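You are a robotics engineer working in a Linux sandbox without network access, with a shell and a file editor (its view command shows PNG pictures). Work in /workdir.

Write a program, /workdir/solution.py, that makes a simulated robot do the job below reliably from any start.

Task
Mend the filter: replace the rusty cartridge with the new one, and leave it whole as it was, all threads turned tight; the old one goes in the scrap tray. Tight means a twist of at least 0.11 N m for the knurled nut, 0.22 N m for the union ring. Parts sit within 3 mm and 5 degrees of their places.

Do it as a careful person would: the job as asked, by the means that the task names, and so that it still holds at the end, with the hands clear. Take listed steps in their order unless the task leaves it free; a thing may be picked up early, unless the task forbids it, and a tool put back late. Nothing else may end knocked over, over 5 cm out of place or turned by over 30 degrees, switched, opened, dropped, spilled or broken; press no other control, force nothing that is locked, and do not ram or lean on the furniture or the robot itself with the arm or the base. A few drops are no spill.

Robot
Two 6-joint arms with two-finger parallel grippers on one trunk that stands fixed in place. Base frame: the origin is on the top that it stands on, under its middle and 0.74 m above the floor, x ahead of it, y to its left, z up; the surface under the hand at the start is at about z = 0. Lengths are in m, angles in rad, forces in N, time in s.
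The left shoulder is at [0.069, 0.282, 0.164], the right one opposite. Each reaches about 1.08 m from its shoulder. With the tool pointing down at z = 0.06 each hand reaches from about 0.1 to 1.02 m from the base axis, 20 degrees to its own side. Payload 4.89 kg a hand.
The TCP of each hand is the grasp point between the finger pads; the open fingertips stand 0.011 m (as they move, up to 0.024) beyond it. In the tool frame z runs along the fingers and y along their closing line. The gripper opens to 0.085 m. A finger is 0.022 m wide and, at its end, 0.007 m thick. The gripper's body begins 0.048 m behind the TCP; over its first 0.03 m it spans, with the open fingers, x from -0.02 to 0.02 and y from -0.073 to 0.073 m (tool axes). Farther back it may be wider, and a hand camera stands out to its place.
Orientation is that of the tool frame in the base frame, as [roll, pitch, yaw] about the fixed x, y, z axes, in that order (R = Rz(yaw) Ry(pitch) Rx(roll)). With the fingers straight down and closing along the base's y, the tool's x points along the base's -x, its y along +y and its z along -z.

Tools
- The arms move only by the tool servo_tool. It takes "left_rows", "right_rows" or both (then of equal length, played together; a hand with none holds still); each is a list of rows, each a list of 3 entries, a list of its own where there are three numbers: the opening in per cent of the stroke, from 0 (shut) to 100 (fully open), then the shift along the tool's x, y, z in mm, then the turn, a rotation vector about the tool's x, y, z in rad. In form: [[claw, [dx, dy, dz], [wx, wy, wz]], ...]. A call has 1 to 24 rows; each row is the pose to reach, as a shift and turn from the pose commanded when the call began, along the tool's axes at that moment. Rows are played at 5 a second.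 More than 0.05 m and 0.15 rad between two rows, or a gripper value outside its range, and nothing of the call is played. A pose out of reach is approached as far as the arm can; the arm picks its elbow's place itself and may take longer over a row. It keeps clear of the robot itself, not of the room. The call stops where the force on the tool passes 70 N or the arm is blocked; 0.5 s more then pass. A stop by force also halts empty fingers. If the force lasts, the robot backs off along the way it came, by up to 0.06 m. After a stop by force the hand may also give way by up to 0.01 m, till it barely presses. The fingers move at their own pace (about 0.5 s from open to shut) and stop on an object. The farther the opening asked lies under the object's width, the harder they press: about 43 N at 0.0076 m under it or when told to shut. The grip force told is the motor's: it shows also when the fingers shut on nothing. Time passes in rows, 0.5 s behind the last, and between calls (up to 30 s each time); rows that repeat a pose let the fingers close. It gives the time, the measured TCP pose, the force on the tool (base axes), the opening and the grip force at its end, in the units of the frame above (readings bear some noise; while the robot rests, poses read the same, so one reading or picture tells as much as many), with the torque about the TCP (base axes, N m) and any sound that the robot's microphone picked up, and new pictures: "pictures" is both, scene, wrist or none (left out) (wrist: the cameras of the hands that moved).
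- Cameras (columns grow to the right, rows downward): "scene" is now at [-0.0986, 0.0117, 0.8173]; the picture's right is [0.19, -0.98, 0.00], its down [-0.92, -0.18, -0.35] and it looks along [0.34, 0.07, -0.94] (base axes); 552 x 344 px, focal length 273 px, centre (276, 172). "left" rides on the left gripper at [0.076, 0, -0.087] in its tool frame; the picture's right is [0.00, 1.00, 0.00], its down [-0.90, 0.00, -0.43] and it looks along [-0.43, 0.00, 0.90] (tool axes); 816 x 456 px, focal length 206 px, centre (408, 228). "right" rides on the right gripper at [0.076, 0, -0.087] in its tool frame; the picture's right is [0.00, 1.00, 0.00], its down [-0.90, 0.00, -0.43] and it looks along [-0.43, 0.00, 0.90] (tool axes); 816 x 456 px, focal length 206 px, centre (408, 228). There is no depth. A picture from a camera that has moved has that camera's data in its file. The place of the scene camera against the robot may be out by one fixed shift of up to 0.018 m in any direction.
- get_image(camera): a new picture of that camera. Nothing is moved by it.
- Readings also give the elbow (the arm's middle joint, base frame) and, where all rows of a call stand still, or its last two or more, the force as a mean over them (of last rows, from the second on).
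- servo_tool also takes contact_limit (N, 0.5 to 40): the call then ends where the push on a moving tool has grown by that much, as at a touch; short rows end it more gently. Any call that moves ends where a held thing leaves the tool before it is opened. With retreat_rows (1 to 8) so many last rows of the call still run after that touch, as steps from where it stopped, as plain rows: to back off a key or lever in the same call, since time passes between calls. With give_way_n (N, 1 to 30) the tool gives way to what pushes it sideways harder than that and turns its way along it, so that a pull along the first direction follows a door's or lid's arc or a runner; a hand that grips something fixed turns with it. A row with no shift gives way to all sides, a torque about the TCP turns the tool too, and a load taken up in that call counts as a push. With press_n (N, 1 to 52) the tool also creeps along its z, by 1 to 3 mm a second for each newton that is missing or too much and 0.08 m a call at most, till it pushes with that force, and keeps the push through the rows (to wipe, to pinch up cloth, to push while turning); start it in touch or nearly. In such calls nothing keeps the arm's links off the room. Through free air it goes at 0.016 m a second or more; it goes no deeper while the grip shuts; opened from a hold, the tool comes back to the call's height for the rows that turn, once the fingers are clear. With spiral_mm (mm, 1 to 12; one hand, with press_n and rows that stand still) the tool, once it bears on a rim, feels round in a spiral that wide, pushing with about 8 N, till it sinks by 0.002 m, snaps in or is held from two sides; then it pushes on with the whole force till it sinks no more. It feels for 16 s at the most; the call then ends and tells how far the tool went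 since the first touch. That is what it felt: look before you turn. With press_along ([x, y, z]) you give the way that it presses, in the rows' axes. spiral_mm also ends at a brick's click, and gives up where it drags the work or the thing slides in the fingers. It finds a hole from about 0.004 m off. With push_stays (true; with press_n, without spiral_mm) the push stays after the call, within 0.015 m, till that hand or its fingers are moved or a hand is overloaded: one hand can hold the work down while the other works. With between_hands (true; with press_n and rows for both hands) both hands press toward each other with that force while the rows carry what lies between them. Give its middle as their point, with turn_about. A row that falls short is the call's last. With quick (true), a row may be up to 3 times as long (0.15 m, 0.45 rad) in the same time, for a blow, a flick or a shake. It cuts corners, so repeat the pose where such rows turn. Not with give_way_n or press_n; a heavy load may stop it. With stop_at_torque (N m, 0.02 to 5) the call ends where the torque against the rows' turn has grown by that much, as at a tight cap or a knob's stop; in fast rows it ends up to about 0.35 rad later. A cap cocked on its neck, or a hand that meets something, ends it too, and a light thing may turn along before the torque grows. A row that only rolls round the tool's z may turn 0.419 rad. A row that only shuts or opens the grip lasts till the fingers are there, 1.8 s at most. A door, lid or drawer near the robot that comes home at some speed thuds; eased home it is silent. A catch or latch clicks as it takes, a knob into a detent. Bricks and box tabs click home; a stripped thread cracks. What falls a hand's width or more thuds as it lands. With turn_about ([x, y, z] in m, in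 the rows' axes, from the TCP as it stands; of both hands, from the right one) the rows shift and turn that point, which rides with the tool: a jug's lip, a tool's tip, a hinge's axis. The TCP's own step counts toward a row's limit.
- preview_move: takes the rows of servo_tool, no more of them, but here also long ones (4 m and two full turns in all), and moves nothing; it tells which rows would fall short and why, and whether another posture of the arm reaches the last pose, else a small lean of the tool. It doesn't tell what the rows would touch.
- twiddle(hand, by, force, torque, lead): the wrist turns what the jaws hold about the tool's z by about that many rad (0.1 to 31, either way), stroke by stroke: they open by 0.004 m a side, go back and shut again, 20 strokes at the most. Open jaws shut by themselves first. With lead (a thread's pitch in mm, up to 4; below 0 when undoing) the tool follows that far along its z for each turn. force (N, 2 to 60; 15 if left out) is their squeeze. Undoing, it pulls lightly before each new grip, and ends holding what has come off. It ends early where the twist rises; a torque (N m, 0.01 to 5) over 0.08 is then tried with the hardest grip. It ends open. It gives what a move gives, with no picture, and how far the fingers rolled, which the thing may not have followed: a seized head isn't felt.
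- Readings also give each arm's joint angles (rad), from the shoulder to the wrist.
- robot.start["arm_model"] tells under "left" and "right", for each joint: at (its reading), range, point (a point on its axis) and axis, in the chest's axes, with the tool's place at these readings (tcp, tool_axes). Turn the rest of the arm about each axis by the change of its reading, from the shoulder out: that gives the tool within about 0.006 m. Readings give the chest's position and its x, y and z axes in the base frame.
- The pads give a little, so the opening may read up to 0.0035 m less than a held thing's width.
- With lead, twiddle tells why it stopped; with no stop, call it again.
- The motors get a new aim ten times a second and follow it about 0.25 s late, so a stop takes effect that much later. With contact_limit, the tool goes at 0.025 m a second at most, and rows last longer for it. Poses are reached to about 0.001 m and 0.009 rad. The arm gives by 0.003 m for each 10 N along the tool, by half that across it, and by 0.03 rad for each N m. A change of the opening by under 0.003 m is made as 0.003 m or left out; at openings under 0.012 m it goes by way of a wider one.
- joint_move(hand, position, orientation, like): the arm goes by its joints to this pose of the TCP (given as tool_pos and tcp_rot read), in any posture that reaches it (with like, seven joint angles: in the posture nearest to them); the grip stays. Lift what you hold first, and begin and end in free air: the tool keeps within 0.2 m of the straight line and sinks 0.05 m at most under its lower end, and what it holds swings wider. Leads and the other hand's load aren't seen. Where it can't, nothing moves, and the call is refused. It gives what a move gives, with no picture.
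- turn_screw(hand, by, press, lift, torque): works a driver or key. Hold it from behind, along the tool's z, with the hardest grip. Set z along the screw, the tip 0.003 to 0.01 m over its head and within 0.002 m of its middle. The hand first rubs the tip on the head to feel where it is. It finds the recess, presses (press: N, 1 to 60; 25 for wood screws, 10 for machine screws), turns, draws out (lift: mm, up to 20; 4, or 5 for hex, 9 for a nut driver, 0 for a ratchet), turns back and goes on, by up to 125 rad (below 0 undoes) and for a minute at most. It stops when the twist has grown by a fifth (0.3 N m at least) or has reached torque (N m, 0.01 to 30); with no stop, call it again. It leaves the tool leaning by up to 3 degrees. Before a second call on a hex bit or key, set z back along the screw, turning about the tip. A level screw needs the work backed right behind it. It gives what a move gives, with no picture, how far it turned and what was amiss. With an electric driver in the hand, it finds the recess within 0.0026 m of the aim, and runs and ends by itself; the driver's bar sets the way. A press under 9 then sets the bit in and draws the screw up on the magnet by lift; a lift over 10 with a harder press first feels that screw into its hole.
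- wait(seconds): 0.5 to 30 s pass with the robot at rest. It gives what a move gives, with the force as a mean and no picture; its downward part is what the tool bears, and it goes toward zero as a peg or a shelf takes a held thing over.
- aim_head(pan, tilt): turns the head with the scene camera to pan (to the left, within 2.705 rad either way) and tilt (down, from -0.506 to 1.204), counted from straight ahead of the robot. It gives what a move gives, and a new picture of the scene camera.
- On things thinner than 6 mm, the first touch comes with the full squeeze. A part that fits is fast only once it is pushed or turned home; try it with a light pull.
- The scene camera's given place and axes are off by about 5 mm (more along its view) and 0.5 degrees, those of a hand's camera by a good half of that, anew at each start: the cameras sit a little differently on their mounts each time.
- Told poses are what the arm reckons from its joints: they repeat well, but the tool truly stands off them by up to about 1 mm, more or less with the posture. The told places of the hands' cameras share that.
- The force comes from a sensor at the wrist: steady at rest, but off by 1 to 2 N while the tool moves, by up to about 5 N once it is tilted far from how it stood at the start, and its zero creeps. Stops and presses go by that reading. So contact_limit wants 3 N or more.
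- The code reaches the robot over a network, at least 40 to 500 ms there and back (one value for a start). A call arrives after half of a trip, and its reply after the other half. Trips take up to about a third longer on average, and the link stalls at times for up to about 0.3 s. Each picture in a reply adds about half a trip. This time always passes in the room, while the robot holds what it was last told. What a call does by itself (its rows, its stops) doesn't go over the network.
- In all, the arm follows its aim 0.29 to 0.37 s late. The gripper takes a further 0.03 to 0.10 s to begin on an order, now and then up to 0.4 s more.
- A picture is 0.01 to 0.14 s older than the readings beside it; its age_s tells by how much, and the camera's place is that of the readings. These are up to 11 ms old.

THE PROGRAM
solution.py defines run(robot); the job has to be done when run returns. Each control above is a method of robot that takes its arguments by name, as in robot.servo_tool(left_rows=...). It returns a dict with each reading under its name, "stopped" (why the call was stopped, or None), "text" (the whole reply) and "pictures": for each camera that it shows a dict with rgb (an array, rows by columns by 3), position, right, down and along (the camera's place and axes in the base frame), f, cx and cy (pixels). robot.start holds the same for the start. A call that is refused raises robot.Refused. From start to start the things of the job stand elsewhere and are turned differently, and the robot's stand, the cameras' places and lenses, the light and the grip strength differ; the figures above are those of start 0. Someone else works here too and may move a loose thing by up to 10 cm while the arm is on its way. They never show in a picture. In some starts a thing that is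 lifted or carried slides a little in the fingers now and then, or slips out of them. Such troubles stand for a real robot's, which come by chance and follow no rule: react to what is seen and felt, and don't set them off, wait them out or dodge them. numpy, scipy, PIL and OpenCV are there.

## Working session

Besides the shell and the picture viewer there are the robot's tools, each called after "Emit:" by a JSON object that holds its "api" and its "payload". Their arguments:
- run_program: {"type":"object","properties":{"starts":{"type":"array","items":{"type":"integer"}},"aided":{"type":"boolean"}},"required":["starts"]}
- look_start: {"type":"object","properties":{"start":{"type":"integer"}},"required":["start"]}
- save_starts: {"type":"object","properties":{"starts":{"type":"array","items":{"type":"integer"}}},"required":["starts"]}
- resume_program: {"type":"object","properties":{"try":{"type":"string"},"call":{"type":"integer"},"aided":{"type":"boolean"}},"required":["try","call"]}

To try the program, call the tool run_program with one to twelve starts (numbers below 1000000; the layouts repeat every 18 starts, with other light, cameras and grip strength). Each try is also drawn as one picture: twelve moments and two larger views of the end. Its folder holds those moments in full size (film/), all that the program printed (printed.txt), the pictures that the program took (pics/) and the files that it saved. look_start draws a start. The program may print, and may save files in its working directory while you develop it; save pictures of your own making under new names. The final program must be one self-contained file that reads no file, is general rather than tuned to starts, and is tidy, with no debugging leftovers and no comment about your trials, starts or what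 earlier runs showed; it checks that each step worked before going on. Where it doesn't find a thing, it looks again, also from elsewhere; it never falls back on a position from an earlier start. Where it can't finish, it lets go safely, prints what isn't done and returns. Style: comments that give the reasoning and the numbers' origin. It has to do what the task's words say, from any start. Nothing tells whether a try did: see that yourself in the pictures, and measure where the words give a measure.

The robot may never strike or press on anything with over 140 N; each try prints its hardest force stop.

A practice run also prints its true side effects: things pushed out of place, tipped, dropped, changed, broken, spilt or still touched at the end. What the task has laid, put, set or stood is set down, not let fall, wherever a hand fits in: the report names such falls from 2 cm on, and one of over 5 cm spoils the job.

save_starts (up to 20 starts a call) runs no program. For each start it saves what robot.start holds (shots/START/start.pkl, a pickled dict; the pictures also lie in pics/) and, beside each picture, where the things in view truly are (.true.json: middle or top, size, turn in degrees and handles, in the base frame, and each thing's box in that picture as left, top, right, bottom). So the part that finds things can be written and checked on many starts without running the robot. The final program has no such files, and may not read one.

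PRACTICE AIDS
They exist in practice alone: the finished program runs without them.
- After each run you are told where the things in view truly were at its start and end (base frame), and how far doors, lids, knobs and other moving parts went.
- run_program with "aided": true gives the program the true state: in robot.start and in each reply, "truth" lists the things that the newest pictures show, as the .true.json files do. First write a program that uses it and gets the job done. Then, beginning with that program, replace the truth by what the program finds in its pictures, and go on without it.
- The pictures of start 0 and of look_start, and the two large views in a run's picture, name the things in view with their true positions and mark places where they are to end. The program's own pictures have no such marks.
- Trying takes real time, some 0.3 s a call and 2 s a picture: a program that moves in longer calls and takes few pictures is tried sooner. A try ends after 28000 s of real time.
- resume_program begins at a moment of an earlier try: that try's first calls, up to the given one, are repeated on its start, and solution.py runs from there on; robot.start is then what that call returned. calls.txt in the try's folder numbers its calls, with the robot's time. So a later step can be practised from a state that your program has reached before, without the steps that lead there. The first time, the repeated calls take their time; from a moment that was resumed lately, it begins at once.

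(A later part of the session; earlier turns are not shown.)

```bash
cd /workdir && ls dev runs shots && wc -l dev/*.py && cat dev/p_head.py dev/p_motion.py
```

```text
dev:
a1.py
base.py
e1.py
e2.py
e3.py
e4.py
e5.py
e6.py
mock.py
mont.py
p_head.py
p_motion.py
p_room.py
t1.py
util.py

runs:
002_start0
003_start8
004_start8
005_start8
006_start8
007_start8
007_start9
008_start0
008_start16
009_start0
009_start16

shots:
0
1
10
11
12
13
14
15
16
17
2
3
4
5
6
7
8
9
  172 dev/a1.py
   78 dev/base.py
   13 dev/e1.py
   33 dev/e2.py
   17 dev/e3.py
   23 dev/e4.py
   48 dev/e5.py
   26 dev/e6.py
   23 dev/mock.py
   20 dev/mont.py
   11 dev/p_head.py
  113 dev/p_motion.py
   98 dev/p_room.py
   13 dev/t1.py
   12 dev/util.py
  700 total
import cv2
import numpy as np
from scipy.optimize import least_squares
from scipy.spatial.transform import Rotation

# The robot, from its arm model.
STROKE = 0.085
RIGHT_BASE, LEFT_BASE = np.array([0.06, -0.42]), np.array([0.06, 0.42])
SHOULDER_Z, WRIST_BACK, WRIST_ASIDE = 0.164, 0.242, 0.1333
LEAFLET_WIDTH, LEAFLET_DEPTH, LEAFLET_HEIGHT, LEAFLET_LEAN = 0.42, 0.195, 0.265, np.radians(24)

# ---------------------------------------------------------------- moving a hand

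def attitude(yaw, tilt=0.0):
    """Tool axes, fingers down. At yaw 0 the camera is on the -x side and looks toward +x;
    a tilt leans the fingertips the way the camera looks."""
    turn = Rotation.from_euler('z', yaw).as_matrix()
    return turn @ np.diag([-1.0, 1.0, -1.0]) @ Rotation.from_euler('y', -tilt).as_matrix()


def wrap(angle):
    return (angle + np.pi) % (2 * np.pi) - np.pi


class Hand:
    """One arm. Rows are relative to the commanded pose, so that pose is tracked here as
    (place, yaw, tilt), with the yaw unwrapped as the last joint has it."""

    def __init__(self, robot, name):
        self.robot, self.name = robot, name
        self.read(robot.start)
        self.aim, self.axes = self.pos.copy(), self.rot.copy()
        self.yaw, self.tilt = self.felt_yaw(self.joints[0] - self.joints[6] if name == 'right'
                                            else self.joints[6] - self.joints[0]), 0.0
        self.gap = min(self.width, STROKE)

    def read(self, reply):
        get = lambda key: reply.get(self.name + '_' + key)
        self.reply = reply
        self.pos = np.array(get('tool_pos'))
        self.rot = Rotation.from_euler('xyz', get('tcp_rot')).as_matrix()
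        self.force = np.array(get('mean force') or get('contact_force'))
        self.torque = np.array(get('ft_torque'))
        self.width, self.squeeze = get('grip_width'), get('grip_force')
        self.joints = np.array(get('joint angles'))

    def felt_yaw(self, near):
        return near + wrap(np.arctan2(-self.rot[0, 1], self.rot[1, 1]) - near)

    def rows(self, poses):
        rows, last = [], np.zeros(3)
        for gap, place, yaw, tilt in poses:
            turn = Rotation.from_matrix(self.axes.T @ attitude(yaw, tilt)).as_rotvec()
            # A long roll passes half a turn: keep the rotation vector continuous.
            size = np.linalg.norm(turn)
            if size > 1e-9 and np.linalg.norm(last) > 2.0:
                other = turn * (1 - 2 * np.pi / size)
                turn = min(turn, other, key=lambda t: np.linalg.norm(t - last))
            if tilt == 0 and self.tilt == 0 and self.upright:
                turn = np.array([0.0, 0.0, self.yaw - yaw])
            last = turn
            shift = 1000 * self.axes.T @ (place - self.aim)
            rows.append([float(np.clip(100 * gap / STROKE, 0, 100)), shift.tolist(), turn.tolist()])
        return rows

    upright = property(lambda self: np.allclose(self.axes, attitude(self.yaw), atol=1e-7))

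    def play(self, poses, **options):
        """Play (gap, place, yaw, tilt) poses; returns why the robot stopped early, or None."""
        for first in range(0, len(poses), 24):
            part = poses[first:first + 24]
            self.read(self.robot.servo_tool(**{self.name + '_rows': self.rows(part)}, **options))
            stopped = self.reply['stopped']
            if stopped:
                # The command now lies about where the tool has got to.
                yaws = [self.yaw] + [pose[2] for pose in part]
                if np.ptp(yaws) > 1e-6:
                    roll = self.joints[0] - self.joints[6] if self.tilt == 0 else np.mean(yaws)
                    self.yaw = self.felt_yaw(roll if self.name == 'right' else self.yaw)
                if abs(part[-1][3] - self.tilt) > 1e-6:
                    self.tilt = np.arctan2(-self.rot[2, 0], -self.rot[2, 2])
                self.aim, self.gap = self.pos.copy(), part[-1][0]
            else:
                self.gap, self.aim, self.yaw, self.tilt = part[-1]
                if 'press_n' in options:
                    self.aim = np.array([*self.aim[:2], self.pos[2]])
            self.axes = attitude(self.yaw, self.tilt)
            if stopped:
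                return stopped
        return None

    def line(self, place=None, yaw=None, tilt=None, gap=None, step=0.04, turn=0.14, start=None):
        """Poses along a straight line, from the commanded pose or from start."""
        gap0, place0, yaw0, tilt0 = start or (self.gap, self.aim, self.yaw, self.tilt)
        place = place0 if place is None else np.array(place, float)
        yaw, tilt = yaw0 if yaw is None else yaw, tilt0 if tilt is None else tilt
        count = int(np.ceil(max(np.linalg.norm(place - place0) / step,
                                np.hypot(yaw - yaw0, tilt - tilt0) / turn, 1) - 1e-9))
        return [(gap0 if gap is None else gap, place0 + s * (place - place0),
                 yaw0 + s * (yaw - yaw0), tilt0 + s * (tilt - tilt0))
                for s in np.arange(1, count + 1) / count]

    def move(self, place=None, yaw=None, tilt=None, gap=None, step=0.04, turn=0.14, hold=0, **options):
        poses = self.line(place, yaw, tilt, gap, step, turn)
        return self.play(poses + poses[-1:] * hold, **options)

    def fingers(self, gap, hold=0):
        return self.move(gap=gap, hold=hold)

    def settle(self, place, within=0.0003, tries=5):
        """Every move ends up to a millimetre off, anew each time: nudge till the reading agrees."""
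        place = np.array(place, float)
        for _ in range(tries):
            miss = place - self.pos
            if np.linalg.norm(miss[:2]) <= within and abs(miss[2]) < 0.001:
                break
            stopped = self.move(self.aim + 0.7 * miss)
            if stopped:
                return stopped
        return None

    def picture(self):
        return self.robot.get_image(camera=self.name)['pictures'][self.name]
```

```bash
cd /workdir && cat dev/p_room.py dev/a1.py; cat dev/util.py dev/mont.py
```

```text
# ---------------------------------------------------------------- room for the arm

def heading(angle):
    return np.array([np.cos(angle), np.sin(angle), 0.0])


def outside(*gaps):
    """Distance from a convex solid, given how far a point lies beyond each of its faces."""
    gaps = np.array(gaps)
    return np.linalg.norm(np.maximum(gaps, 0), axis=0) + np.minimum(gaps.max(axis=0), 0)


def post(xy, radius, top):
    return lambda p: outside(np.hypot(p[:, 0] - xy[0], p[:, 1] - xy[1]) - radius, p[:, 2] - top)


def block(xy, yaw, half, top):
    def distance(p):
        d = p - [xy[0], xy[1], 0]
        return outside(np.abs(d @ heading(yaw)) - half[0], np.abs(d @ heading(yaw + np.pi / 2)) - half[1],
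                       p[:, 2] - top)
    return distance


def bar(a, b, radius):
    """A cylinder with flat ends from a to b."""
    length = np.linalg.norm(b - a)
    way = (b - a) / length

    def distance(p):
        along = (p - a) @ way
        return outside(np.linalg.norm(p - a - along[:, None] * way, axis=1) - radius, -along, along - length)
    return distance


def easel(foot, facing):
    """The leaflet: a board that leans back from its foot edge, on a flat stand."""
    def distance(p):
        d = p - [foot[0], foot[1], 0]
        behind = -d @ heading(facing)
        return outside(np.abs(d @ heading(facing + np.pi / 2)) - LEAFLET_WIDTH / 2,
                       p[:, 2] * np.sin(LEAFLET_LEAN) - behind * np.cos(LEAFLET_LEAN),
                       behind - LEAFLET_DEPTH, p[:, 2] - LEAFLET_HEIGHT)
    return distance


def shoulder(base, inward):
    """Shoulder housing and upper arm of an arm whose shoulder points along the angle inward."""
    hub = np.array([*base, SHOULDER_Z])
    arm = hub + 0.138 * heading(inward)
    return [bar(hub, hub + 0.205 * heading(inward), 0.062), bar(arm, arm + [0, 0, 0.45], 0.056),
            post(base, 0.078, 0.23)]


# The trunk, triangulated from the hand camera: foot, bracket and camera mast.
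TRUNK = [post((0, 0), 0.062, 0.04), block((-0.04, 0), 0, (0.12, 0.028), 0.107),
         bar(np.array([0.0, 0, 0.1]), np.array([-0.135, 0, 0.8]), 0.022)]


def tip_length(width):
    """How far the fingertips reach beyond the TCP (felt on the table at five openings)."""
    return float(np.interp(width, [0.0, 0.023, 0.038, 0.06, 0.085], [0.0243, 0.0241, 0.0228, 0.0191, 0.011]))


def swivel(place, yaw=0.0, tilt=0.0):
    """The right arm's first joint for a tool pose, and the middle of its wrist."""
    wrist = place - WRIST_BACK * attitude(yaw, tilt)[:, 2]
    d = wrist[:2] - RIGHT_BASE
    return np.arctan2(d[1], d[0]) - np.arcsin(min(1.0, WRIST_ASIDE / np.hypot(*d))), wrist


def clearance(solids, place, yaw, tilt=0.0, gap=STROKE):
    """Least distance of the right hand and wrist, modelled as balls, from the solids and from
    the arm's own shoulder."""
    place, axes, tip = np.array(place, float), attitude(yaw, tilt), tip_length(gap)
    balls = [(0.076, 0, -0.087, 0.02), (0.05, 0, -0.10, 0.02), (0, 0, -0.068, 0.022)]
    balls += [(0, 0, z, 0.04) for z in (-0.105, -0.135, -0.17, -0.205)]
    for s in (-1, 1):
        balls += [(x, s * (gap / 2 + 0.004), tip - 0.005, 0.006) for x in (-0.006, 0.006)]
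        balls += [(0, s * (gap / 2 + 0.007), tip - 0.022, 0.013), (0, s * (gap / 2 + 0.012), tip - 0.045, 0.018),
                  (0, s * (0.04 + 0.15 * gap), -0.062, 0.022), (0, s * 0.04, -0.09, 0.022)]
    balls = np.array(balls)
    points, radii = place + balls[:, :3] @ axes.T, balls[:, 3]
    first, wrist = swivel(place, yaw, tilt)
    inward = heading(first + np.pi / 2)
    back = np.cross(inward, axes[:, 2])
    back /= np.linalg.norm(back)
    links = [wrist + s * back for s in (-0.02, 0.04, 0.1)]
    links += [wrist + 0.1 * back - s * inward for s in (-0.02, 0.05, 0.1, 0.14)]
    # The elbow folds no further than brings the wrist within 0.15 m of the shoulder.
    fold = links[2] - np.array([*RIGHT_BASE, SHOULDER_Z]) - WRIST_ASIDE * inward
    least = np.linalg.norm(fold) - 0.15
    least = min(least, np.hypot(*(wrist[:2] - RIGHT_BASE)) - WRIST_ASIDE - 0.04)
    own = shoulder(RIGHT_BASE, first + np.pi / 2)
    least = min(least, *((solid(points) - radii).min() for solid in (own[0], own[2])))
    points, radii = np.vstack([points, links]), np.r_[radii, [0.045] * len(links)]
    return min(least, *((solid(points) - radii).min() for solid in solids))

TILT=np.radians(50)
def ring_pose(c, yaw, z, gap, back=0.0):
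    return (gap, np.array([*c, z]) - attitude(yaw,TILT)@[-0.003,0,0.010] - back*heading(yaw), yaw, TILT)
ALL=('union ring','filter bowl','knurled nut','end disc','rusty cartridge','new cartridge')
class Job:
    def __init__(s, robot):
        s.robot=robot; s.h=Hand(robot,'right'); s.l=Hand(robot,'left'); s.T={}; s.n=0
        s.note(robot.start)
    def note(s,r):
        for t in r.get('truth',[]):
            if t['name']=='scrap tray' and 'top' not in t: continue
            old=s.T.get(t['name']); s.T[t['name']]=t
    def xy(s,n): t=s.T[n]; return np.array(t.get('centre',t.get('top'))[:2])
    def log(s,tag,names=(),st=None):
        h=s.h; s.note(h.reply)
        extra=[l for l in h.reply['text'].split('\n') if not l.startswith(('left_','right_','chest','head','time','right joints','left joints','taken','stopped in row'))]
        print(f"{tag:14s} t{h.reply['time']:.0f} p{h.pos.round(4)} y{h.yaw:.2f} F{h.force.round(1)} Tz{h.torque[2]:.2f} w{h.width} g{h.squeeze}", [(n[:6],s.T[n]['centre'],s.T[n]['yaw'],s.T[n]['tilt']) for n in names], (h.reply['stopped'] or '')[:110], extra or '')
    def pic(s,tag,names=()):
        s.note(s.robot.get_image(camera='right')); s.log('pic '+tag,names)
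    def solids(s,skip=()):
        out=list(TRUNK)+s.left
        t=s.T['leaflet']; f=np.radians(t['yaw'])-np.pi/2
        out.append(easel(s.xy('leaflet')+0.0965*heading(f)[:2],f))
        if 'tray' not in skip: out.append(block(s.xy('scrap tray'),np.radians(s.T['scrap tray']['yaw']),(0.066,0.056),0.026))
        if 'filter' not in skip: out+= [post(s.c,0.03,0.075),post(s.c,s.fr,0.18),block(s.c,0,(0.04,0.085),0.012),block(s.c,0,(0.016,0.058),0.048)]
        for n,(xy,r,top) in s.loose.items():
            if n not in skip: out.append(post(xy,r,top))
        return out
    def park_left(s):
        s.left=[]; t=s.T['leaflet']; f=np.radians(t['yaw'])-np.pi/2
        leaf=easel(s.xy('leaflet')+0.0965*heading(f)[:2],f)
        best=None
        for a in np.arange(0,1.21,0.1):
            cap=np.array([*LEFT_BASE,SHOULDER_Z])+0.205*heading(a-np.pi/2)+np.array([0.062*(np.cos(k)*heading(a)+[0,0,np.sin(k)]) for k in np.arange(0,6.28,0.5)])
            if leaf(cap).min()<0.03: break
            pts=np.array([[*s.c,0.16],[*s.xy('new cartridge'),0.16]])
            room=min(x(pts).min() for x in shoulder(LEFT_BASE,a-np.pi/2))
            if best is None or min(room,0.14)>best[0]+0.003: best=(min(room,0.14),a)
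        a=best[1]; print('left',best)
        l=s.l; l.move([*l.aim[:2],0.55])
        l.move(np.array([*LEFT_BASE,0.66])+0.36*heading(a)+WRIST_ASIDE*heading(a-np.pi/2),yaw=a)
        print('left q',l.joints,l.reply['stopped']); s.left=shoulder(LEFT_BASE,a-np.pi/2)
    def travel(s,xy,z,yaw,high,gap=None):
        h=s.h
        P=h.line([*h.aim[:2],max(high,h.aim[2])],step=0.03) if h.aim[2]<high-1e-4 else []
        P+=h.line([*xy,high],yaw,0.0,gap,step=0.04,turn=0.3,start=P[-1] if P else None)
        if z<high: P+=h.line([*xy,z],step=0.03,start=P[-1])
        st=h.play(P,quick=True)
        if st: s.log('TRAVEL STOP',ALL); s.pic('stop',ALL); s.robot.get_image(camera='scene'); raise StopIteration
    def best_yaw(s,xy,z,gap,skip,pref=np.pi/2):
        S=s.solids(skip); q=swivel(np.array([*xy,z]))[0]
        c=[(min(0.03,min(clearance(S,[*xy,z+d],y,0,gap) for d in (0,0.05,0.1)))-0.002*abs(y-pref),y) for y in pref+np.arange(-12,13)*np.pi/12 if abs(q-y)<2.9]
        return max(c)
    def spot(s,r,z,gap,far=0.0):
        S=s.solids(); best=None
        for x in np.arange(0.10,0.44,0.02):
            for y in np.arange(-0.34,0.30,0.02):
                d=np.hypot(*(np.array([x,y])-s.c))
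                room=min(f(np.array([[x,y,0.005]]))[0] for f in S)-r
                if room<0.035 or d<far: continue
                sc=min(room,0.07)+min(0.04,clearance(S,[x,y,z],np.pi/2,0,gap))-0.1*d
                if best is None or sc>best[0]: best=(sc,np.array([x,y]))
        print('spot',best); return best[1]
    def sector(s):
        S=s.solids(('filter',)); Y=np.radians(np.arange(30,161,5))
        cl=np.array([clearance(S,*ring_pose(s.c,y,0.067,0.075)[1:],0.075) for y in Y])
        print('sector',(cl*1000).round().astype(int))
        best=(0,)
        for i in range(len(Y)):
            for j in range(i+1,min(i+15,len(Y))):
                m=cl[i:j+1].min()
                if m>0.012: best=max(best,((j-i)+100*min(m,0.04),Y[i],Y[j]))
        print(np.degrees(best[1:])); return best[1:]
    def pick(s,n,z,gap,skip):
        h=s.h; xy=s.xy(n); sc,y=s.best_yaw(xy,z,gap,(n,)+skip); print('pick',n,xy,sc,y)
        s.travel(xy,z+0.06,y,0.22,gap); s.pic('above',(n,))
        if np.linalg.norm(s.xy(n)-xy)>0.004: print('MOVED',n); s.loose[n]=(s.xy(n),)+s.loose[n][1:]; return s.pick(n,z,gap,skip)
        xy=s.xy(n); h.move([*xy,z],step=0.02); h.settle([*xy,z]); s.pic('at',(n,))
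        h.fingers(0); s.pic('grip',(n,)); s.loose.pop(n,None)
    def put(s,n,xy,z,high,gap,r,top,yaw=np.pi/2):
        h=s.h; s.travel(xy,z+0.012,yaw,high); s.pic('over',(n,))
        h.move([*xy,z-0.008],step=0.004,contact_limit=4); s.log('down')
        h.fingers(gap); s.pic('put',(n,)); s.loose[n]=(s.xy(n),r,top)
    def arc(s,y0,y1,z0,z1,gap,step):
        n=int(np.ceil(abs(y1-y0)/step)); return [ring_pose(s.c,y0+(y1-y0)*k/n,z0+(z1-z0)*k/n,gap) for k in range(1,n+1)]
    def enter(s,y,z):
        h=s.h; p=ring_pose(s.c,y,0.22,STROKE,0.02)
        h.move([*h.aim[:2],max(h.aim[2],0.24)]); h.move(p[1]+[0,0,0.03],y,TILT,STROKE,turn=0.25,quick=True)
        h.move(ring_pose(s.c,y,0.13,STROKE,0.02)[1],step=0.03); s.pic('side',('union ring',))
        h.move(ring_pose(s.c,y,z,STROKE)[1],step=0.02,hold=2); s.pic('at ring')
    def leave(s):
        h=s.h; h.fingers(STROKE); h.move(ring_pose(s.c,h.yaw,0.13,STROKE,0.02)[1],step=0.03); s.pic('side',('union ring',)); h.move(h.aim+[0,0,0.12])
    def go(s):
        h=s.h; s.c=c=s.xy('union ring'); s.fr=0.024; s.loose={'new cartridge':(s.xy('new cartridge'),0.015,0.075)}
        s.park_left()
        s.travel((0.24,0.0),0.34,0.0,0.34); s.pic('overview')
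        s.travel((0.22,0.17),0.34,0.0,0.34); s.pic('overview')
        for y in (0,0.5,1,1.5):
            s.travel(c,0.24 if y in (0,1) else 0.215,(y-0.25)*np.pi,0.24); s.pic('cal',('new cartridge',))
        s.travel(c+[0,0.06],0.22,np.pi/2,0.24); s.pic('cal',('new cartridge',))
        s.loose={'new cartridge':(s.xy('new cartridge'),0.015,0.075)}
        sec=s.sector()
        if not sec or sec[1]-sec[0]<0.7:
            s.pick('new cartridge',0.078,0.055,()); xy=s.spot(0.015,0.078,0.055,0.28); s.put('new cartridge',xy,0.078,0.28,0.055,0.015,0.075); sec=s.sector()
        y0,y1=sec; z=0.067; s.enter(y0,z); dz=(y1-y0)/2/np.pi*0.002; turned=0
        while True:
            P=[] if turned==0 else [(0.074,h.aim,h.yaw,TILT)]+s.arc(y1,y0,z,z,0.074,0.145)
            P+=[ring_pose(c,y0,z,0.074)]*2+[ring_pose(c,y0,z,0.045)]+s.arc(y0,y1,z,z+dz,0.045,0.13)
            h.play(P); z+=dz; turned+=y1-y0; s.log('ring %.2f'%(turned/6.283))
            if turned>2.9*6.283:
                f=h.force[2]; h.move(h.aim+[0,0,0.004],hold=3); s.log('pull'); free=h.force[2]-f>-3; h.move(h.aim-[0,0,0.004])
                if free or turned>25: break
        s.leave()
        s.travel(c,0.16,np.pi/2,0.23,0.066); s.pic('at bowl'); h.fingers(0,2); s.pic('grip',ALL[:2])
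        h.move([*c,0.19],step=0.01); s.log('lift'); h.move([*c,0.29],step=0.025); s.pic('lift',ALL[:2]); s.fr=0.018
        s.put('filter bowl',s.spot(0.03,0.094,0.066),0.094,0.29,0.066,0.03,0.113)
        s.travel(c,0.21,np.pi/2,0.22,0.04); s.pic('nut')
        q=swivel(np.array([*c,0.18]))[0]; ya,yb=q-2.85,q+2.85
        for y in (ya,ya+1.57,ya+3.14,ya+4.71):
            h.move(yaw=y,turn=0.41); s.pic('cal')
        h.move(yaw=ya,turn=0.41); z=0.181; h.move([*c,z],step=0.01); h.settle([*c,z]); s.pic('at nut'); turned=0
        while True:
            if turned: h.play([(0.034,h.aim,h.yaw,0)]+h.line(yaw=ya,gap=0.034,turn=0.41))
            z+=0.0009; h.play([(0.012,h.aim,h.yaw,0)]+h.line(h.aim+[0,0,0.0009],yb,gap=0.012,turn=0.41)); turned+=yb-ya; s.log('nut %.2f'%(turned/6.283))
            if turned>5*6.283:
                f=h.force[2]; h.move(h.aim+[0,0,0.003],hold=3); s.log('pull')
                if h.force[2]-f>-3 or turned>60: break
                h.move(h.aim-[0,0,0.003])
        h.fingers(0); h.move([*c,0.21],step=0.01); s.pic('lift',ALL[2:3])
        s.put('knurled nut',s.spot(0.012,0.026,0.045),0.026,0.21,0.045,0.012,0.012)
        s.travel(c,0.1715,np.pi/2,0.22,0.052); h.settle([*c,0.1715]); s.pic('at disc'); h.fingers(0); s.pic('grip'); h.move([*c,0.21],step=0.01); s.pic('lift',ALL[3:4])
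        s.put('end disc',s.spot(0.017,0.0255,0.055),0.0255,0.21,0.055,0.017,0.01)
        s.travel(c,0.145,np.pi/2,0.22,0.05); h.settle([*c,0.145]); s.pic('at cart'); h.fingers(0); s.pic('grip'); h.move([*c,0.255],step=0.02); s.pic('lift',ALL[4:5]); s.fr=0.004
        xy=s.xy('scrap tray'); y=s.best_yaw(xy,0.078,0.05,('tray',)); print(y)
        s.travel(xy,0.2,y[1],0.255); s.pic('tray'); print(xy,s.xy('scrap tray'))
        s.put('rusty cartridge',s.xy('scrap tray'),0.078,0.2,0.05,0.015,0.08,y[1])
        s.pick('new cartridge',0.074,0.055,())
        s.travel(c,0.25,np.pi/2,0.255); h.settle([*c,0.25]); s.pic('over rod',ALL[5:])
        h.move([*c,0.165],step=0.01,contact_limit=6); s.log('in'); h.move([*c,0.135],step=0.004,contact_limit=8); s.pic('seated',ALL[5:])
        h.fingers(0.05); s.pic('rel',ALL[5:])
        s.pick('end disc',0.0255,0.055,())
        s.travel(c,0.197,np.pi/2,0.22); h.settle([*c,0.197]); s.pic('over rod',ALL[3:4])
        h.move([*c,0.165],step=0.003,contact_limit=5); s.pic('seated',ALL[3:4]); h.fingers(0.05); s.pic('rel',ALL[3:])
        s.pick('knurled nut',0.026,0.045,())
        s.travel(c,0.197,yb,0.22); h.settle([*c,0.197]); s.pic('over rod',ALL[2:3])
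        h.move([*c,0.18],step=0.002,contact_limit=4); s.pic('on rod',ALL[2:3])
        for k in range(9):
            if k: h.play([(0.034,h.aim,h.yaw,0)]+h.line(yaw=yb,gap=0.034,turn=0.41)); h.fingers(0.012)
            st=h.move(h.aim-[0,0,0.0009],ya,turn=0.41 if k<5 else 0.15,hold=2,stop_at_torque=0.06); s.pic('screw',ALL[2:4])
            if st: break
        for k in range(12):
            if h.yaw<ya+0.2: h.play([(0.034,h.aim,h.yaw,0)]+h.line(yaw=yb,gap=0.034,turn=0.41)); h.fingers(0)
            h.move(yaw=h.yaw-0.1,gap=0,hold=2); s.pic('tight',ALL[2:3])
            if h.torque[2]>0.2: break
        h.fingers(0.04); s.pic('rel',ALL[2:])
        s.fr=0.018; s.pick('filter bowl',0.094,0.066,())
        s.travel(c,0.28,np.pi/2,0.29); h.settle([*c,0.28]); s.pic('over rod',ALL[:2])
        h.move([*c,0.18],step=0.01,contact_limit=6); s.log('in'); h.move([*c,0.15],step=0.004,contact_limit=12); s.pic('seated',ALL[:2]); h.fingers(0.066); s.pic('rel',ALL[:2])
        y0,y1=s.sector(); z=0.073; s.enter(y1,z); dz=(y1-y0)/2/np.pi*0.002; turned=0
        for k in range(30):
            P=[] if k==0 else [(0.074,h.aim,h.yaw,TILT)]+s.arc(h.yaw,y1,z,z,0.074,0.145)
            h.play(P+[ring_pose(c,y1,z,0.074)]*2+[ring_pose(c,y1,z,0.045)]*2); t0=h.torque[2]
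            st=h.play(s.arc(y1,y0,z-0.001*(k<3),z-dz-0.001*(k<3),0.045,0.13 if turned<2.6*6.283 else 0.06),stop_at_torque=0.25); turned+=y1-h.yaw; z-=dz; s.pic('ring %.2f %.2f'%(turned/6.283,t0),ALL[:1])
            if st: break
        for k in range(10):
            if h.yaw<y0+0.05: h.play([(0.074,h.aim,h.yaw,TILT)]+s.arc(h.yaw,y1,z,z,0.074,0.145)); h.fingers(0.045)
            h.play(s.arc(h.yaw,h.yaw-0.05,z,z,0.045,0.05)*3); s.pic('tight',ALL[:1])
            if h.torque[2]-t0>0.6: break
        h.fingers(STROKE); s.log('open'); s.leave(); s.travel((0.24,0),0.34,0,0.34); s.pic('end',ALL)
def run(robot):
    try: Job(robot).go()
    except StopIteration: pass
import json, numpy as np
from PIL import Image
def load(path):
    d=json.load(open(path+'.json')); d={k:(np.array(v) if isinstance(v,list) else v) for k,v in d.items()}
    d['rgb']=np.array(Image.open(path+'.png').convert('RGB')); return d
def ray(p,u,v): return p['along']+p['right']*(u-p['cx'])/p['f']+p['down']*(v-p['cy'])/p['f']
def onz(p,u,v,z=0): d=ray(p,u,v); return p['position']+d*(z-p['position'][2])/d[2]
def tri(obs):
    A=np.zeros((3,3)); b=np.zeros(3)
    for p,u,v in obs:
        d=ray(p,u,v); d/=np.linalg.norm(d); M=np.eye(3)-np.outer(d,d); A+=M; b+=M@p['position']
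    return np.linalg.solve(A,b).round(4)
import sys
from PIL import Image, ImageDraw
# mont.py out cols scale [crop=x0,y0,x1,y1] files...
out, cols, sc = sys.argv[1], int(sys.argv[2]), float(sys.argv[3]); fs = sys.argv[4:]
crop=None; rot=False
while '=' in fs[0]:
    k,v=fs[0].split('='); fs=fs[1:]
    if k=='crop': crop=tuple(map(int,v.split(',')))
    if k=='rot': rot=True
ims=[]
for f in fs:
    im=Image.open(f).convert('RGB')
    if crop: im=im.crop(crop)
    if rot: im=im.rotate(180)
    im=im.resize((int(im.width*sc),int(im.height*sc)),Image.LANCZOS)
    ImageDraw.Draw(im).text((2,2),'/'.join(f.split('/')[-3:]).replace('pics/',''),fill=(255,255,0)); ims.append(im)
w=max(i.width for i in ims); h=max(i.height for i in ims)
W=Image.new('RGB',(w*cols,h*((len(ims)+cols-1)//cols)))
for i,im in enumerate(ims): W.paste(im,((i%cols)*w,(i//cols)*h))
W.save(out)
```

```bash
cd /workdir && cut -c1-230 runs/009_start0/printed.txt | grep -n "pic " | cut -c1-110 | head -120; ls runs/009_start0/pics | head -20; ls runs/009_start0
```

```text
3:pic overview   t7 p[ 2.394e-01 -3.000e-04  3.404e-01] y0.00 F[ 0.7 -0.6  0.1] Tz0.00 w0.0851 g0.0 []  
4:pic overview   t10 p[0.2192 0.1702 0.3397] y0.00 F[ 0.3 -0.1  0.3] Tz0.04 w0.0851 g0.1 []  
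5:pic cal        t12 p[0.1892 0.1497 0.2405] y-0.79 F[ 0.1 -0.7  0.5] Tz0.02 w0.0851 g0.1 [('new ca', [0.227, 
6:pic cal        t15 p[0.1901 0.1494 0.2152] y0.79 F[ 0.  -1.   0.9] Tz0.01 w0.0851 g0.0 [('new ca', [0.227, -
7:pic cal        t17 p[0.1897 0.1496 0.2406] y2.36 F[-0.1 -0.8 -0.6] Tz0.00 w0.0851 g0.0 [('new ca', [0.227, -
8:pic cal        t20 p[0.1896 0.1496 0.2151] y3.93 F[-0.3 -0.5  0.7] Tz0.01 w0.0851 g0.1 [('new ca', [0.227, -
9:pic cal        t24 p[0.1891 0.2097 0.2203] y1.57 F[ 0.6 -0.5  0.5] Tz0.00 w0.0851 g0.1 [('new ca', [0.227, -
13:pic side       t29 p[0.1846 0.1201 0.1351] y1.40 F[-1.  -0.7  0.7] Tz-0.06 w0.0851 g0.1 [('union ', [0.19, 
14:pic at ring    t31 p[0.1881 0.1403 0.0714] y1.40 F[-0.8 -0.2  0.4] Tz-0.08 w0.0851 g0.1 []  
33:pic side       t144 p[0.2147 0.1348 0.1342] y2.62 F[-0.3 -1.5  0.1] Tz-0.16 w0.0851 g0.1 [('union ', [0.19,
34:pic at bowl    t148 p[0.1886 0.1496 0.1594] y1.57 F[ 0.3 -0.7  0.3] Tz0.03 w0.0665 g0.1 []  
35:pic grip       t150 p[0.189  0.1499 0.1601] y1.57 F[ 0.6 -0.9  0.6] Tz0.03 w0.0437 g42.3 [('union ', [0.19,
37:pic lift       t154 p[0.1889 0.1494 0.2902] y1.57 F[-0.8 -0.1 -0.9] Tz0.00 w0.0437 g42.7 [('union ', [0.189
39:pic over       t159 p[ 0.3787 -0.1602  0.1059] y1.57 F[ 0.4 -0.3 -0.4] Tz0.02 w0.0437 g42.9 [('filter', [0.
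41:pic put        t163 p[ 0.3793 -0.1598  0.094 ] y1.57 F[-0.4 -0.8  0.2] Tz0.02 w0.0665 g0.0 [('filter', [0.3
42:pic nut        t167 p[0.1895 0.1497 0.2103] y1.57 F[ 0.3 -0.8  0.1] Tz0.02 w0.0403 g0.1 []  
43:pic cal        t170 p[0.1896 0.1498 0.2101] y-1.73 F[ 0.6 -1.2  0.4] Tz0.02 w0.0403 g0.0 []  
44:pic cal        t173 p[0.1896 0.1498 0.2101] y-0.16 F[-0.1 -1.3  0.3] Tz0.02 w0.0403 g0.0 []  
45:pic cal        t175 p[0.1896 0.1499 0.21  ] y1.41 F[ 0.  -0.9 -0.2] Tz0.02 w0.0403 g0.0 []  
46:pic cal        t177 p[0.1896 0.1498 0.2099] y2.98 F[0.5 0.  0.2] Tz0.02 w0.0403 g0.1 []  
47:pic at nut     t182 p[0.19   0.1499 0.1811] y-1.73 F[ 0.8 -0.5  0.4] Tz0.03 w0.0403 g0.1 []  
57:pic lift       t244 p[0.1899 0.1497 0.2103] y3.97 F[ 0.5 -1.8 -0.7] Tz0.03 w0.0224 g42.2 [('knurle', [0.19,
59:pic over       t249 p[ 0.3596 -0.2798  0.0383] y1.57 F[-0.2 -1.1 -0.5] Tz0.04 w0.022 g41.2 [('knurle', [0.3
61:pic put        t253 p[ 0.3599 -0.28    0.0296] y1.57 F[ 0.5 -0.6 -0.1] Tz0.01 w0.0452 g0.1 [('knurle', [0.3
62:pic at disc    t262 p[0.1897 0.15   0.1709] y1.57 F[ 0.5 -0.7  0.5] Tz0.01 w0.0524 g0.2 []  
63:pic grip       t264 p[0.1897 0.15   0.171 ] y1.57 F[ 0.1 -1.1  0.5] Tz0.01 w0.0334 g42.3 []  
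64:pic lift       t266 p[0.1894 0.1497 0.2107] y1.57 F[ 0.4 -0.6 -0.5] Tz0.01 w0.0334 g43.0 [('end di', [0.189
66:pic over       t270 p[0.1    0.2594 0.0384] y1.57 F[ 0.4 -0.8  0.2] Tz0.02 w0.0334 g42.7 [('end di', [0.1, 
68:pic put        t274 p[0.0997 0.2601 0.025 ] y1.57 F[-0.3 -1.3  0.3] Tz0.03 w0.0551 g0.0 [('end di', [0.1, 0
69:pic at cart    t280 p[0.1902 0.15   0.1448] y1.57 F[-0.1 -1.   0. ] Tz0.01 w0.0505 g0.1 []  
70:pic grip       t282 p[0.1903 0.1501 0.1449] y1.57 F[-0.1 -1.1  0.3] Tz0.02 w0.03 g43.1 []  
71:pic lift       t285 p[0.1902 0.1496 0.2551] y1.57 F[ 0.3 -0.6 -0.7] Tz0.02 w0.03 g43.1 [('rusty ', [0.19, 0
73:pic tray       t288 p[ 0.2102 -0.1804  0.1994] y1.57 F[ 0.  -1.1 -0.5] Tz0.04 w0.03 g42.8 []  
75:pic over       t291 p[ 0.2096 -0.1802  0.0901] y1.57 F[ 0.  -0.1 -0.1] Tz0.02 w0.03 g43.1 [('rusty ', [0.21
77:pic put        t294 p[ 0.2102 -0.1799  0.0777] y1.57 F[ 0.4 -0.9  0.4] Tz0.03 w0.0498 g0.0 [('rusty ', [0.2
79:pic above      t298 p[ 0.2268 -0.0255  0.1344] y1.57 F[ 0.5 -1.4  0.7] Tz0.04 w0.0547 g0.1 [('new ca', [0.2
80:pic at         t306 p[ 0.2267 -0.025   0.0739] y1.57 F[ 0.1 -0.9  0.6] Tz0.03 w0.0547 g0.1 [('new ca', [0.2
81:pic grip       t308 p[ 0.2266 -0.0251  0.0741] y1.57 F[ 0.2 -0.7  0.4] Tz0.04 w0.0293 g42.9 [('new ca', [0.
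82:pic over rod   t318 p[0.1894 0.1499 0.2499] y1.57 F[ 0.3 -1.2 -0.1] Tz0.02 w0.0293 g42.5 [('new ca', [0.189
84:pic seated     t325 p[0.1901 0.1502 0.1451] y1.57 F[-0.5 -0.6  1.3] Tz0.04 w0.0293 g42.2 [('new ca', [0.19,
85:pic rel        t327 p[0.1894 0.1491 0.1449] y1.57 F[-0.5 -1.4  0.5] Tz0.04 w0.0502 g0.0 [('new ca', [0.19, 
87:pic above      t331 p[0.0992 0.2585 0.0856] y1.83 F[ 0.3 -0.7  0.5] Tz0.03 w0.0551 g0.1 [('end di', [0.1, 0
88:pic at         t335 p[0.1    0.2603 0.0256] y1.83 F[ 0.2 -1.5 -0.2] Tz0.03 w0.0551 g0.1 [('end di', [0.1, 0
89:pic grip       t338 p[0.1    0.2603 0.0256] y1.83 F[ 0.3 -1.2  0.3] Tz0.01 w0.0323 g42.4 [('end di', [0.1, 
90:pic over rod   t343 p[0.1901 0.15   0.1969] y1.57 F[ 0.1 -1.1  0.2] Tz0.02 w0.0323 g42.3 [('end di', [0.19,
91:pic seated     t346 p[0.1897 0.1498 0.1716] y1.57 F[ 0.4 -0.6  0.5] Tz0.02 w0.0323 g42.1 [('end di', [0.19,
92:pic rel        t348 p[0.1897 0.1497 0.1716] y1.57 F[ 0.6 -0.6 -0. ] Tz0.03 w0.0505 g0.1 [('end di', [0.19, 
94:pic above      t353 p[ 0.3597 -0.2808  0.0854] y1.57 F[ 0.  -0.8  0. ] Tz0.02 w0.0456 g0.1 [('knurle', [0.3
95:pic at         t355 p[ 0.3599 -0.2799  0.0264] y1.57 F[ 0.8 -0.8  0.7] Tz0.02 w0.0456 g0.0 [('knurle', [0.3
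96:pic grip       t357 p[ 0.3596 -0.28    0.0265] y1.57 F[ 0.6 -0.9  0.8] Tz0.04 w0.022 g42.6 [('knurle', [0.3
97:pic over rod   t368 p[0.1905 0.1502 0.197 ] y3.97 F[ 0.4 -1.  -0.4] Tz0.02 w0.022 g43.4 [('knurle', [0.191,
98:pic on rod     t371 p[0.1898 0.15   0.1888] y3.97 F[ 0.6 -0.6  0.3] Tz0.03 w0.022 g43.1 [('knurle', [0.19, 
99:pic screw      t376 p[0.1899 0.1499 0.1881] y-1.04 F[ 0.9 -0.7  0.6] Tz0.09 w0.022 g43.0 [('knurle', [0.19,
100:pic tight      t378 p[0.1899 0.15   0.1881] y-1.14 F[ 0.3 -1.  -0.2] Tz0.02 w0.022 g43.0 [('knurle', [0.19
101:pic tight      t380 p[0.1899 0.15   0.1881] y-1.24 F[ 0.2 -1.2  0.2] Tz0.06 w0.022 g42.2 [('knurle', [0.19
102:pic tight      t382 p[0.1899 0.15   0.1881] y-1.34 F[ 0.8 -0.8  0.2] Tz0.05 w0.022 g43.0 [('knurle', [0.19
103:pic tight      t384 p[0.1899 0.15   0.1881] y-1.44 F[ 0.7 -0.9 -0. ] Tz0.03 w0.022 g43.3 [('knurle', [0.19
104:pic tight      t386 p[0.1899 0.15   0.1881] y-1.54 F[ 0.4 -0.7  0.1] Tz0.02 w0.022 g42.9 [('knurle', [0.19
105:pic tight      t393 p[0.19   0.15   0.1883] y3.87 F[ 0.5 -0.9  0.2] Tz0.05 w0.0228 g42.9 [('knurle', [0.19
106:pic tight      t395 p[0.1901 0.15   0.1882] y3.77 F[ 0.5 -1.  -0. ] Tz0.02 w0.0228 g43.0 [('knurle', [0.19
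107:pic tight      t397 p[0.1901 0.15   0.1882] y3.67 F[ 0.6 -0.8  0.4] Tz0.04 w0.0228 g42.8 [('knurle', [0.19
108:pic tight      t399 p[0.1901 0.15   0.1882] y3.57 F[-0.  -1.2  0.1] Tz0.03 w0.0228 g42.7 [('knurle', [0.19
109:pic tight      t401 p[0.1901 0.1499 0.1882] y3.47 F[ 0.3 -0.8  0. ] Tz0.02 w0.0228 g42.5 [('knurle', [0.19
110:pic tight      t403 p[0.1901 0.1499 0.1882] y3.37 F[ 0.5 -0.4 -0.1] Tz0.04 w0.0228 g42.6 [('knurle', [0.19
111:pic tight      t405 p[0.1901 0.1499 0.1882] y3.27 F[ 0.4 -0.5 -0.1] Tz0.03 w0.0228 g42.9 [('knurle', [0.19
112:pic rel        t407 p[0.1901 0.1499 0.1881] y3.27 F[ 0.3 -0.2 -0.1] Tz0.02 w0.0395 g0.1 [('knurle', [0.19,
114:pic above      t412 p[ 0.3927 -0.151   0.1539] y1.57 F[ 0.4 -0.3  0.2] Tz0.03 w0.0657 g0.0 [('filter', [0.
115:pic at         t419 p[ 0.3786 -0.1602  0.0938] y1.57 F[ 0.7 -0.7  0. ] Tz0.00 w0.0657 g0.0 [('filter', [0.
116:pic grip       t422 p[ 0.3792 -0.1595  0.0943] y1.57 F[ 0.5 -0.8 -0.2] Tz0.00 w0.0437 g43.0 [('filter', [0
117:pic over rod   t432 p[0.19   0.1502 0.2805] y1.57 F[-0.5 -1.  -0.7] Tz0.02 w0.0437 g42.6 [('union ', [0.19
119:pic seated     t439 p[0.1904 0.1503 0.1602] y1.57 F[-0.3  0.1  0.8] Tz0.03 w0.0437 g42.1 [('union ', [0.19
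120:pic rel        t441 p[0.1904 0.1503 0.1602] y1.57 F[-0.2 -0.2 -0.1] Tz0.02 w0.0665 g0.2 [('union ', [0.19,
124:pic side       t447 p[0.2145 0.134  0.1339] y2.53 F[-0.6 -2.   0.2] Tz-0.20 w0.0851 g0.0 [('union ', [0.19
125:pic at ring    t449 p[0.1978 0.1446 0.077 ] y2.53 F[-0.4 -1.3  0.7] Tz-0.15 w0.0851 g0.1 []  
126:pic ring 0.19 -0.17 t455 p[0.1878 0.1405 0.0771] y1.31 F[0.3 1.  4.1] Tz0.11 w0.0585 g43.0 [('union ', [0.
127:pic ring 0.39 -0.13 t463 p[0.1876 0.1407 0.0769] y1.31 F[-2.   0.8  5.7] Tz-0.01 w0.0585 g42.3 [('union ',
128:pic ring 0.58 -0.17 t471 p[0.1881 0.1409 0.0764] y1.31 F[-2.8 -0.4  2.5] Tz-0.06 w0.0585 g42.9 [('union ',
129:pic ring 0.78 -0.17 t479 p[0.1878 0.1405 0.0765] y1.31 F[-1.5 -0.1  2.7] Tz0.03 w0.0589 g43.2 [('union ', 
130:pic ring 0.97 -0.23 t487 p[0.188  0.1407 0.0761] y1.31 F[-1.8 -0.4  2.3] Tz-0.05 w0.0589 g43.0 [('union ',
131:pic ring 1.17 -0.14 t495 p[0.1879 0.1401 0.0749] y1.31 F[-1.7 -0.7 -0.7] Tz0.05 w0.0589 g42.9 [('union ', 
132:pic ring 1.36 -0.15 t502 p[0.188  0.1404 0.0754] y1.31 F[-0.9 -0.3  3.7] Tz0.01 w0.0589 g42.4 [('union ', 
133:pic ring 1.56 -0.13 t511 p[0.1878 0.1406 0.0748] y1.31 F[-1.2  0.1  3.9] Tz0.00 w0.0589 g42.9 [('union ', 
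134:pic ring 1.75 -0.23 t518 p[0.188  0.1409 0.0742] y1.31 F[1.  0.8 0.1] Tz-0.08 w0.0589 g43.4 [('union ', [0
135:pic ring 1.94 -0.26 t526 p[0.1878 0.1406 0.0747] y1.31 F[-1.1 -0.5  5.9] Tz0.02 w0.0585 g42.2 [('union ', 
136:pic ring 2.14 -0.16 t534 p[0.1878 0.1405 0.0736] y1.31 F[ 0.5 -3.4  1.8] Tz-0.01 w0.0585 g42.9 [('union ',
137:pic ring 2.33 -0.19 t543 p[0.188  0.1413 0.0736] y1.31 F[ 1.   0.  -0.6] Tz-0.06 w0.0585 g42.7 [('union ',
138:pic ring 2.53 -0.11 t551 p[0.1877 0.1408 0.0734] y1.31 F[ 1.1 -0.4  1.6] Tz0.02 w0.0589 g42.8 [('union ', 
139:pic ring 2.72 -0.15 t560 p[0.1877 0.1412 0.0727] y1.31 F[ 0.7 -3.6 -0.3] Tz0.05 w0.0589 g43.1 [('union ', 
140:pic ring 2.92 -0.13 t570 p[0.1882 0.1414 0.0727] y1.31 F[ 1.7 -1.2 -0.1] Tz0.08 w0.0589 g42.6 [('union ', 
141:pic ring 3.01 -0.13 t579 p[0.1931 0.1419 0.0727] y1.94 F[-0.5 -3.8  2.8] Tz-0.47 w0.0589 g42.9 [('union ',
142:pic tight      t582 p[0.193  0.1418 0.0726] y1.89 F[-0.3  2.7  7.2] Tz-0.11 w0.0589 g42.4 [('union ', [0.1
143:pic tight      t584 p[0.1926 0.1417 0.0726] y1.84 F[0.  4.6 4.7] Tz0.45 w0.0589 g42.4 [('union ', [0.19, 0
144:pic tight      t587 p[0.1923 0.1418 0.0726] y1.79 F[-1.6  4.5  2.1] Tz0.74 w0.0589 g43.1 [('union ', [0.19
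146:pic side       t592 p[0.1966 0.121  0.134 ] y1.79 F[-0.9 -1.2 -0.2] Tz-0.10 w0.0847 g0.1 [('union ', [0.19
147:pic end        t597 p[0.2424 0.0012 0.3409] y0.00 F[ 0.  -0.4  0.1] Tz0.00 w0.0847 g0.0 [('union ', [0.19,
000_left.json
000_left.png
000_right.json
000_right.png
000_scene.json
000_scene.png
005_right.json
005_right.png
007_right.json
007_right.png
009_right.json
009_right.png
012_right.json
012_right.png
014_right.json
014_right.png
017_right.json
017_right.png
019_right.json
019_right.png
calls.txt
film
film.png
pics
printed.txt
solution.py
```

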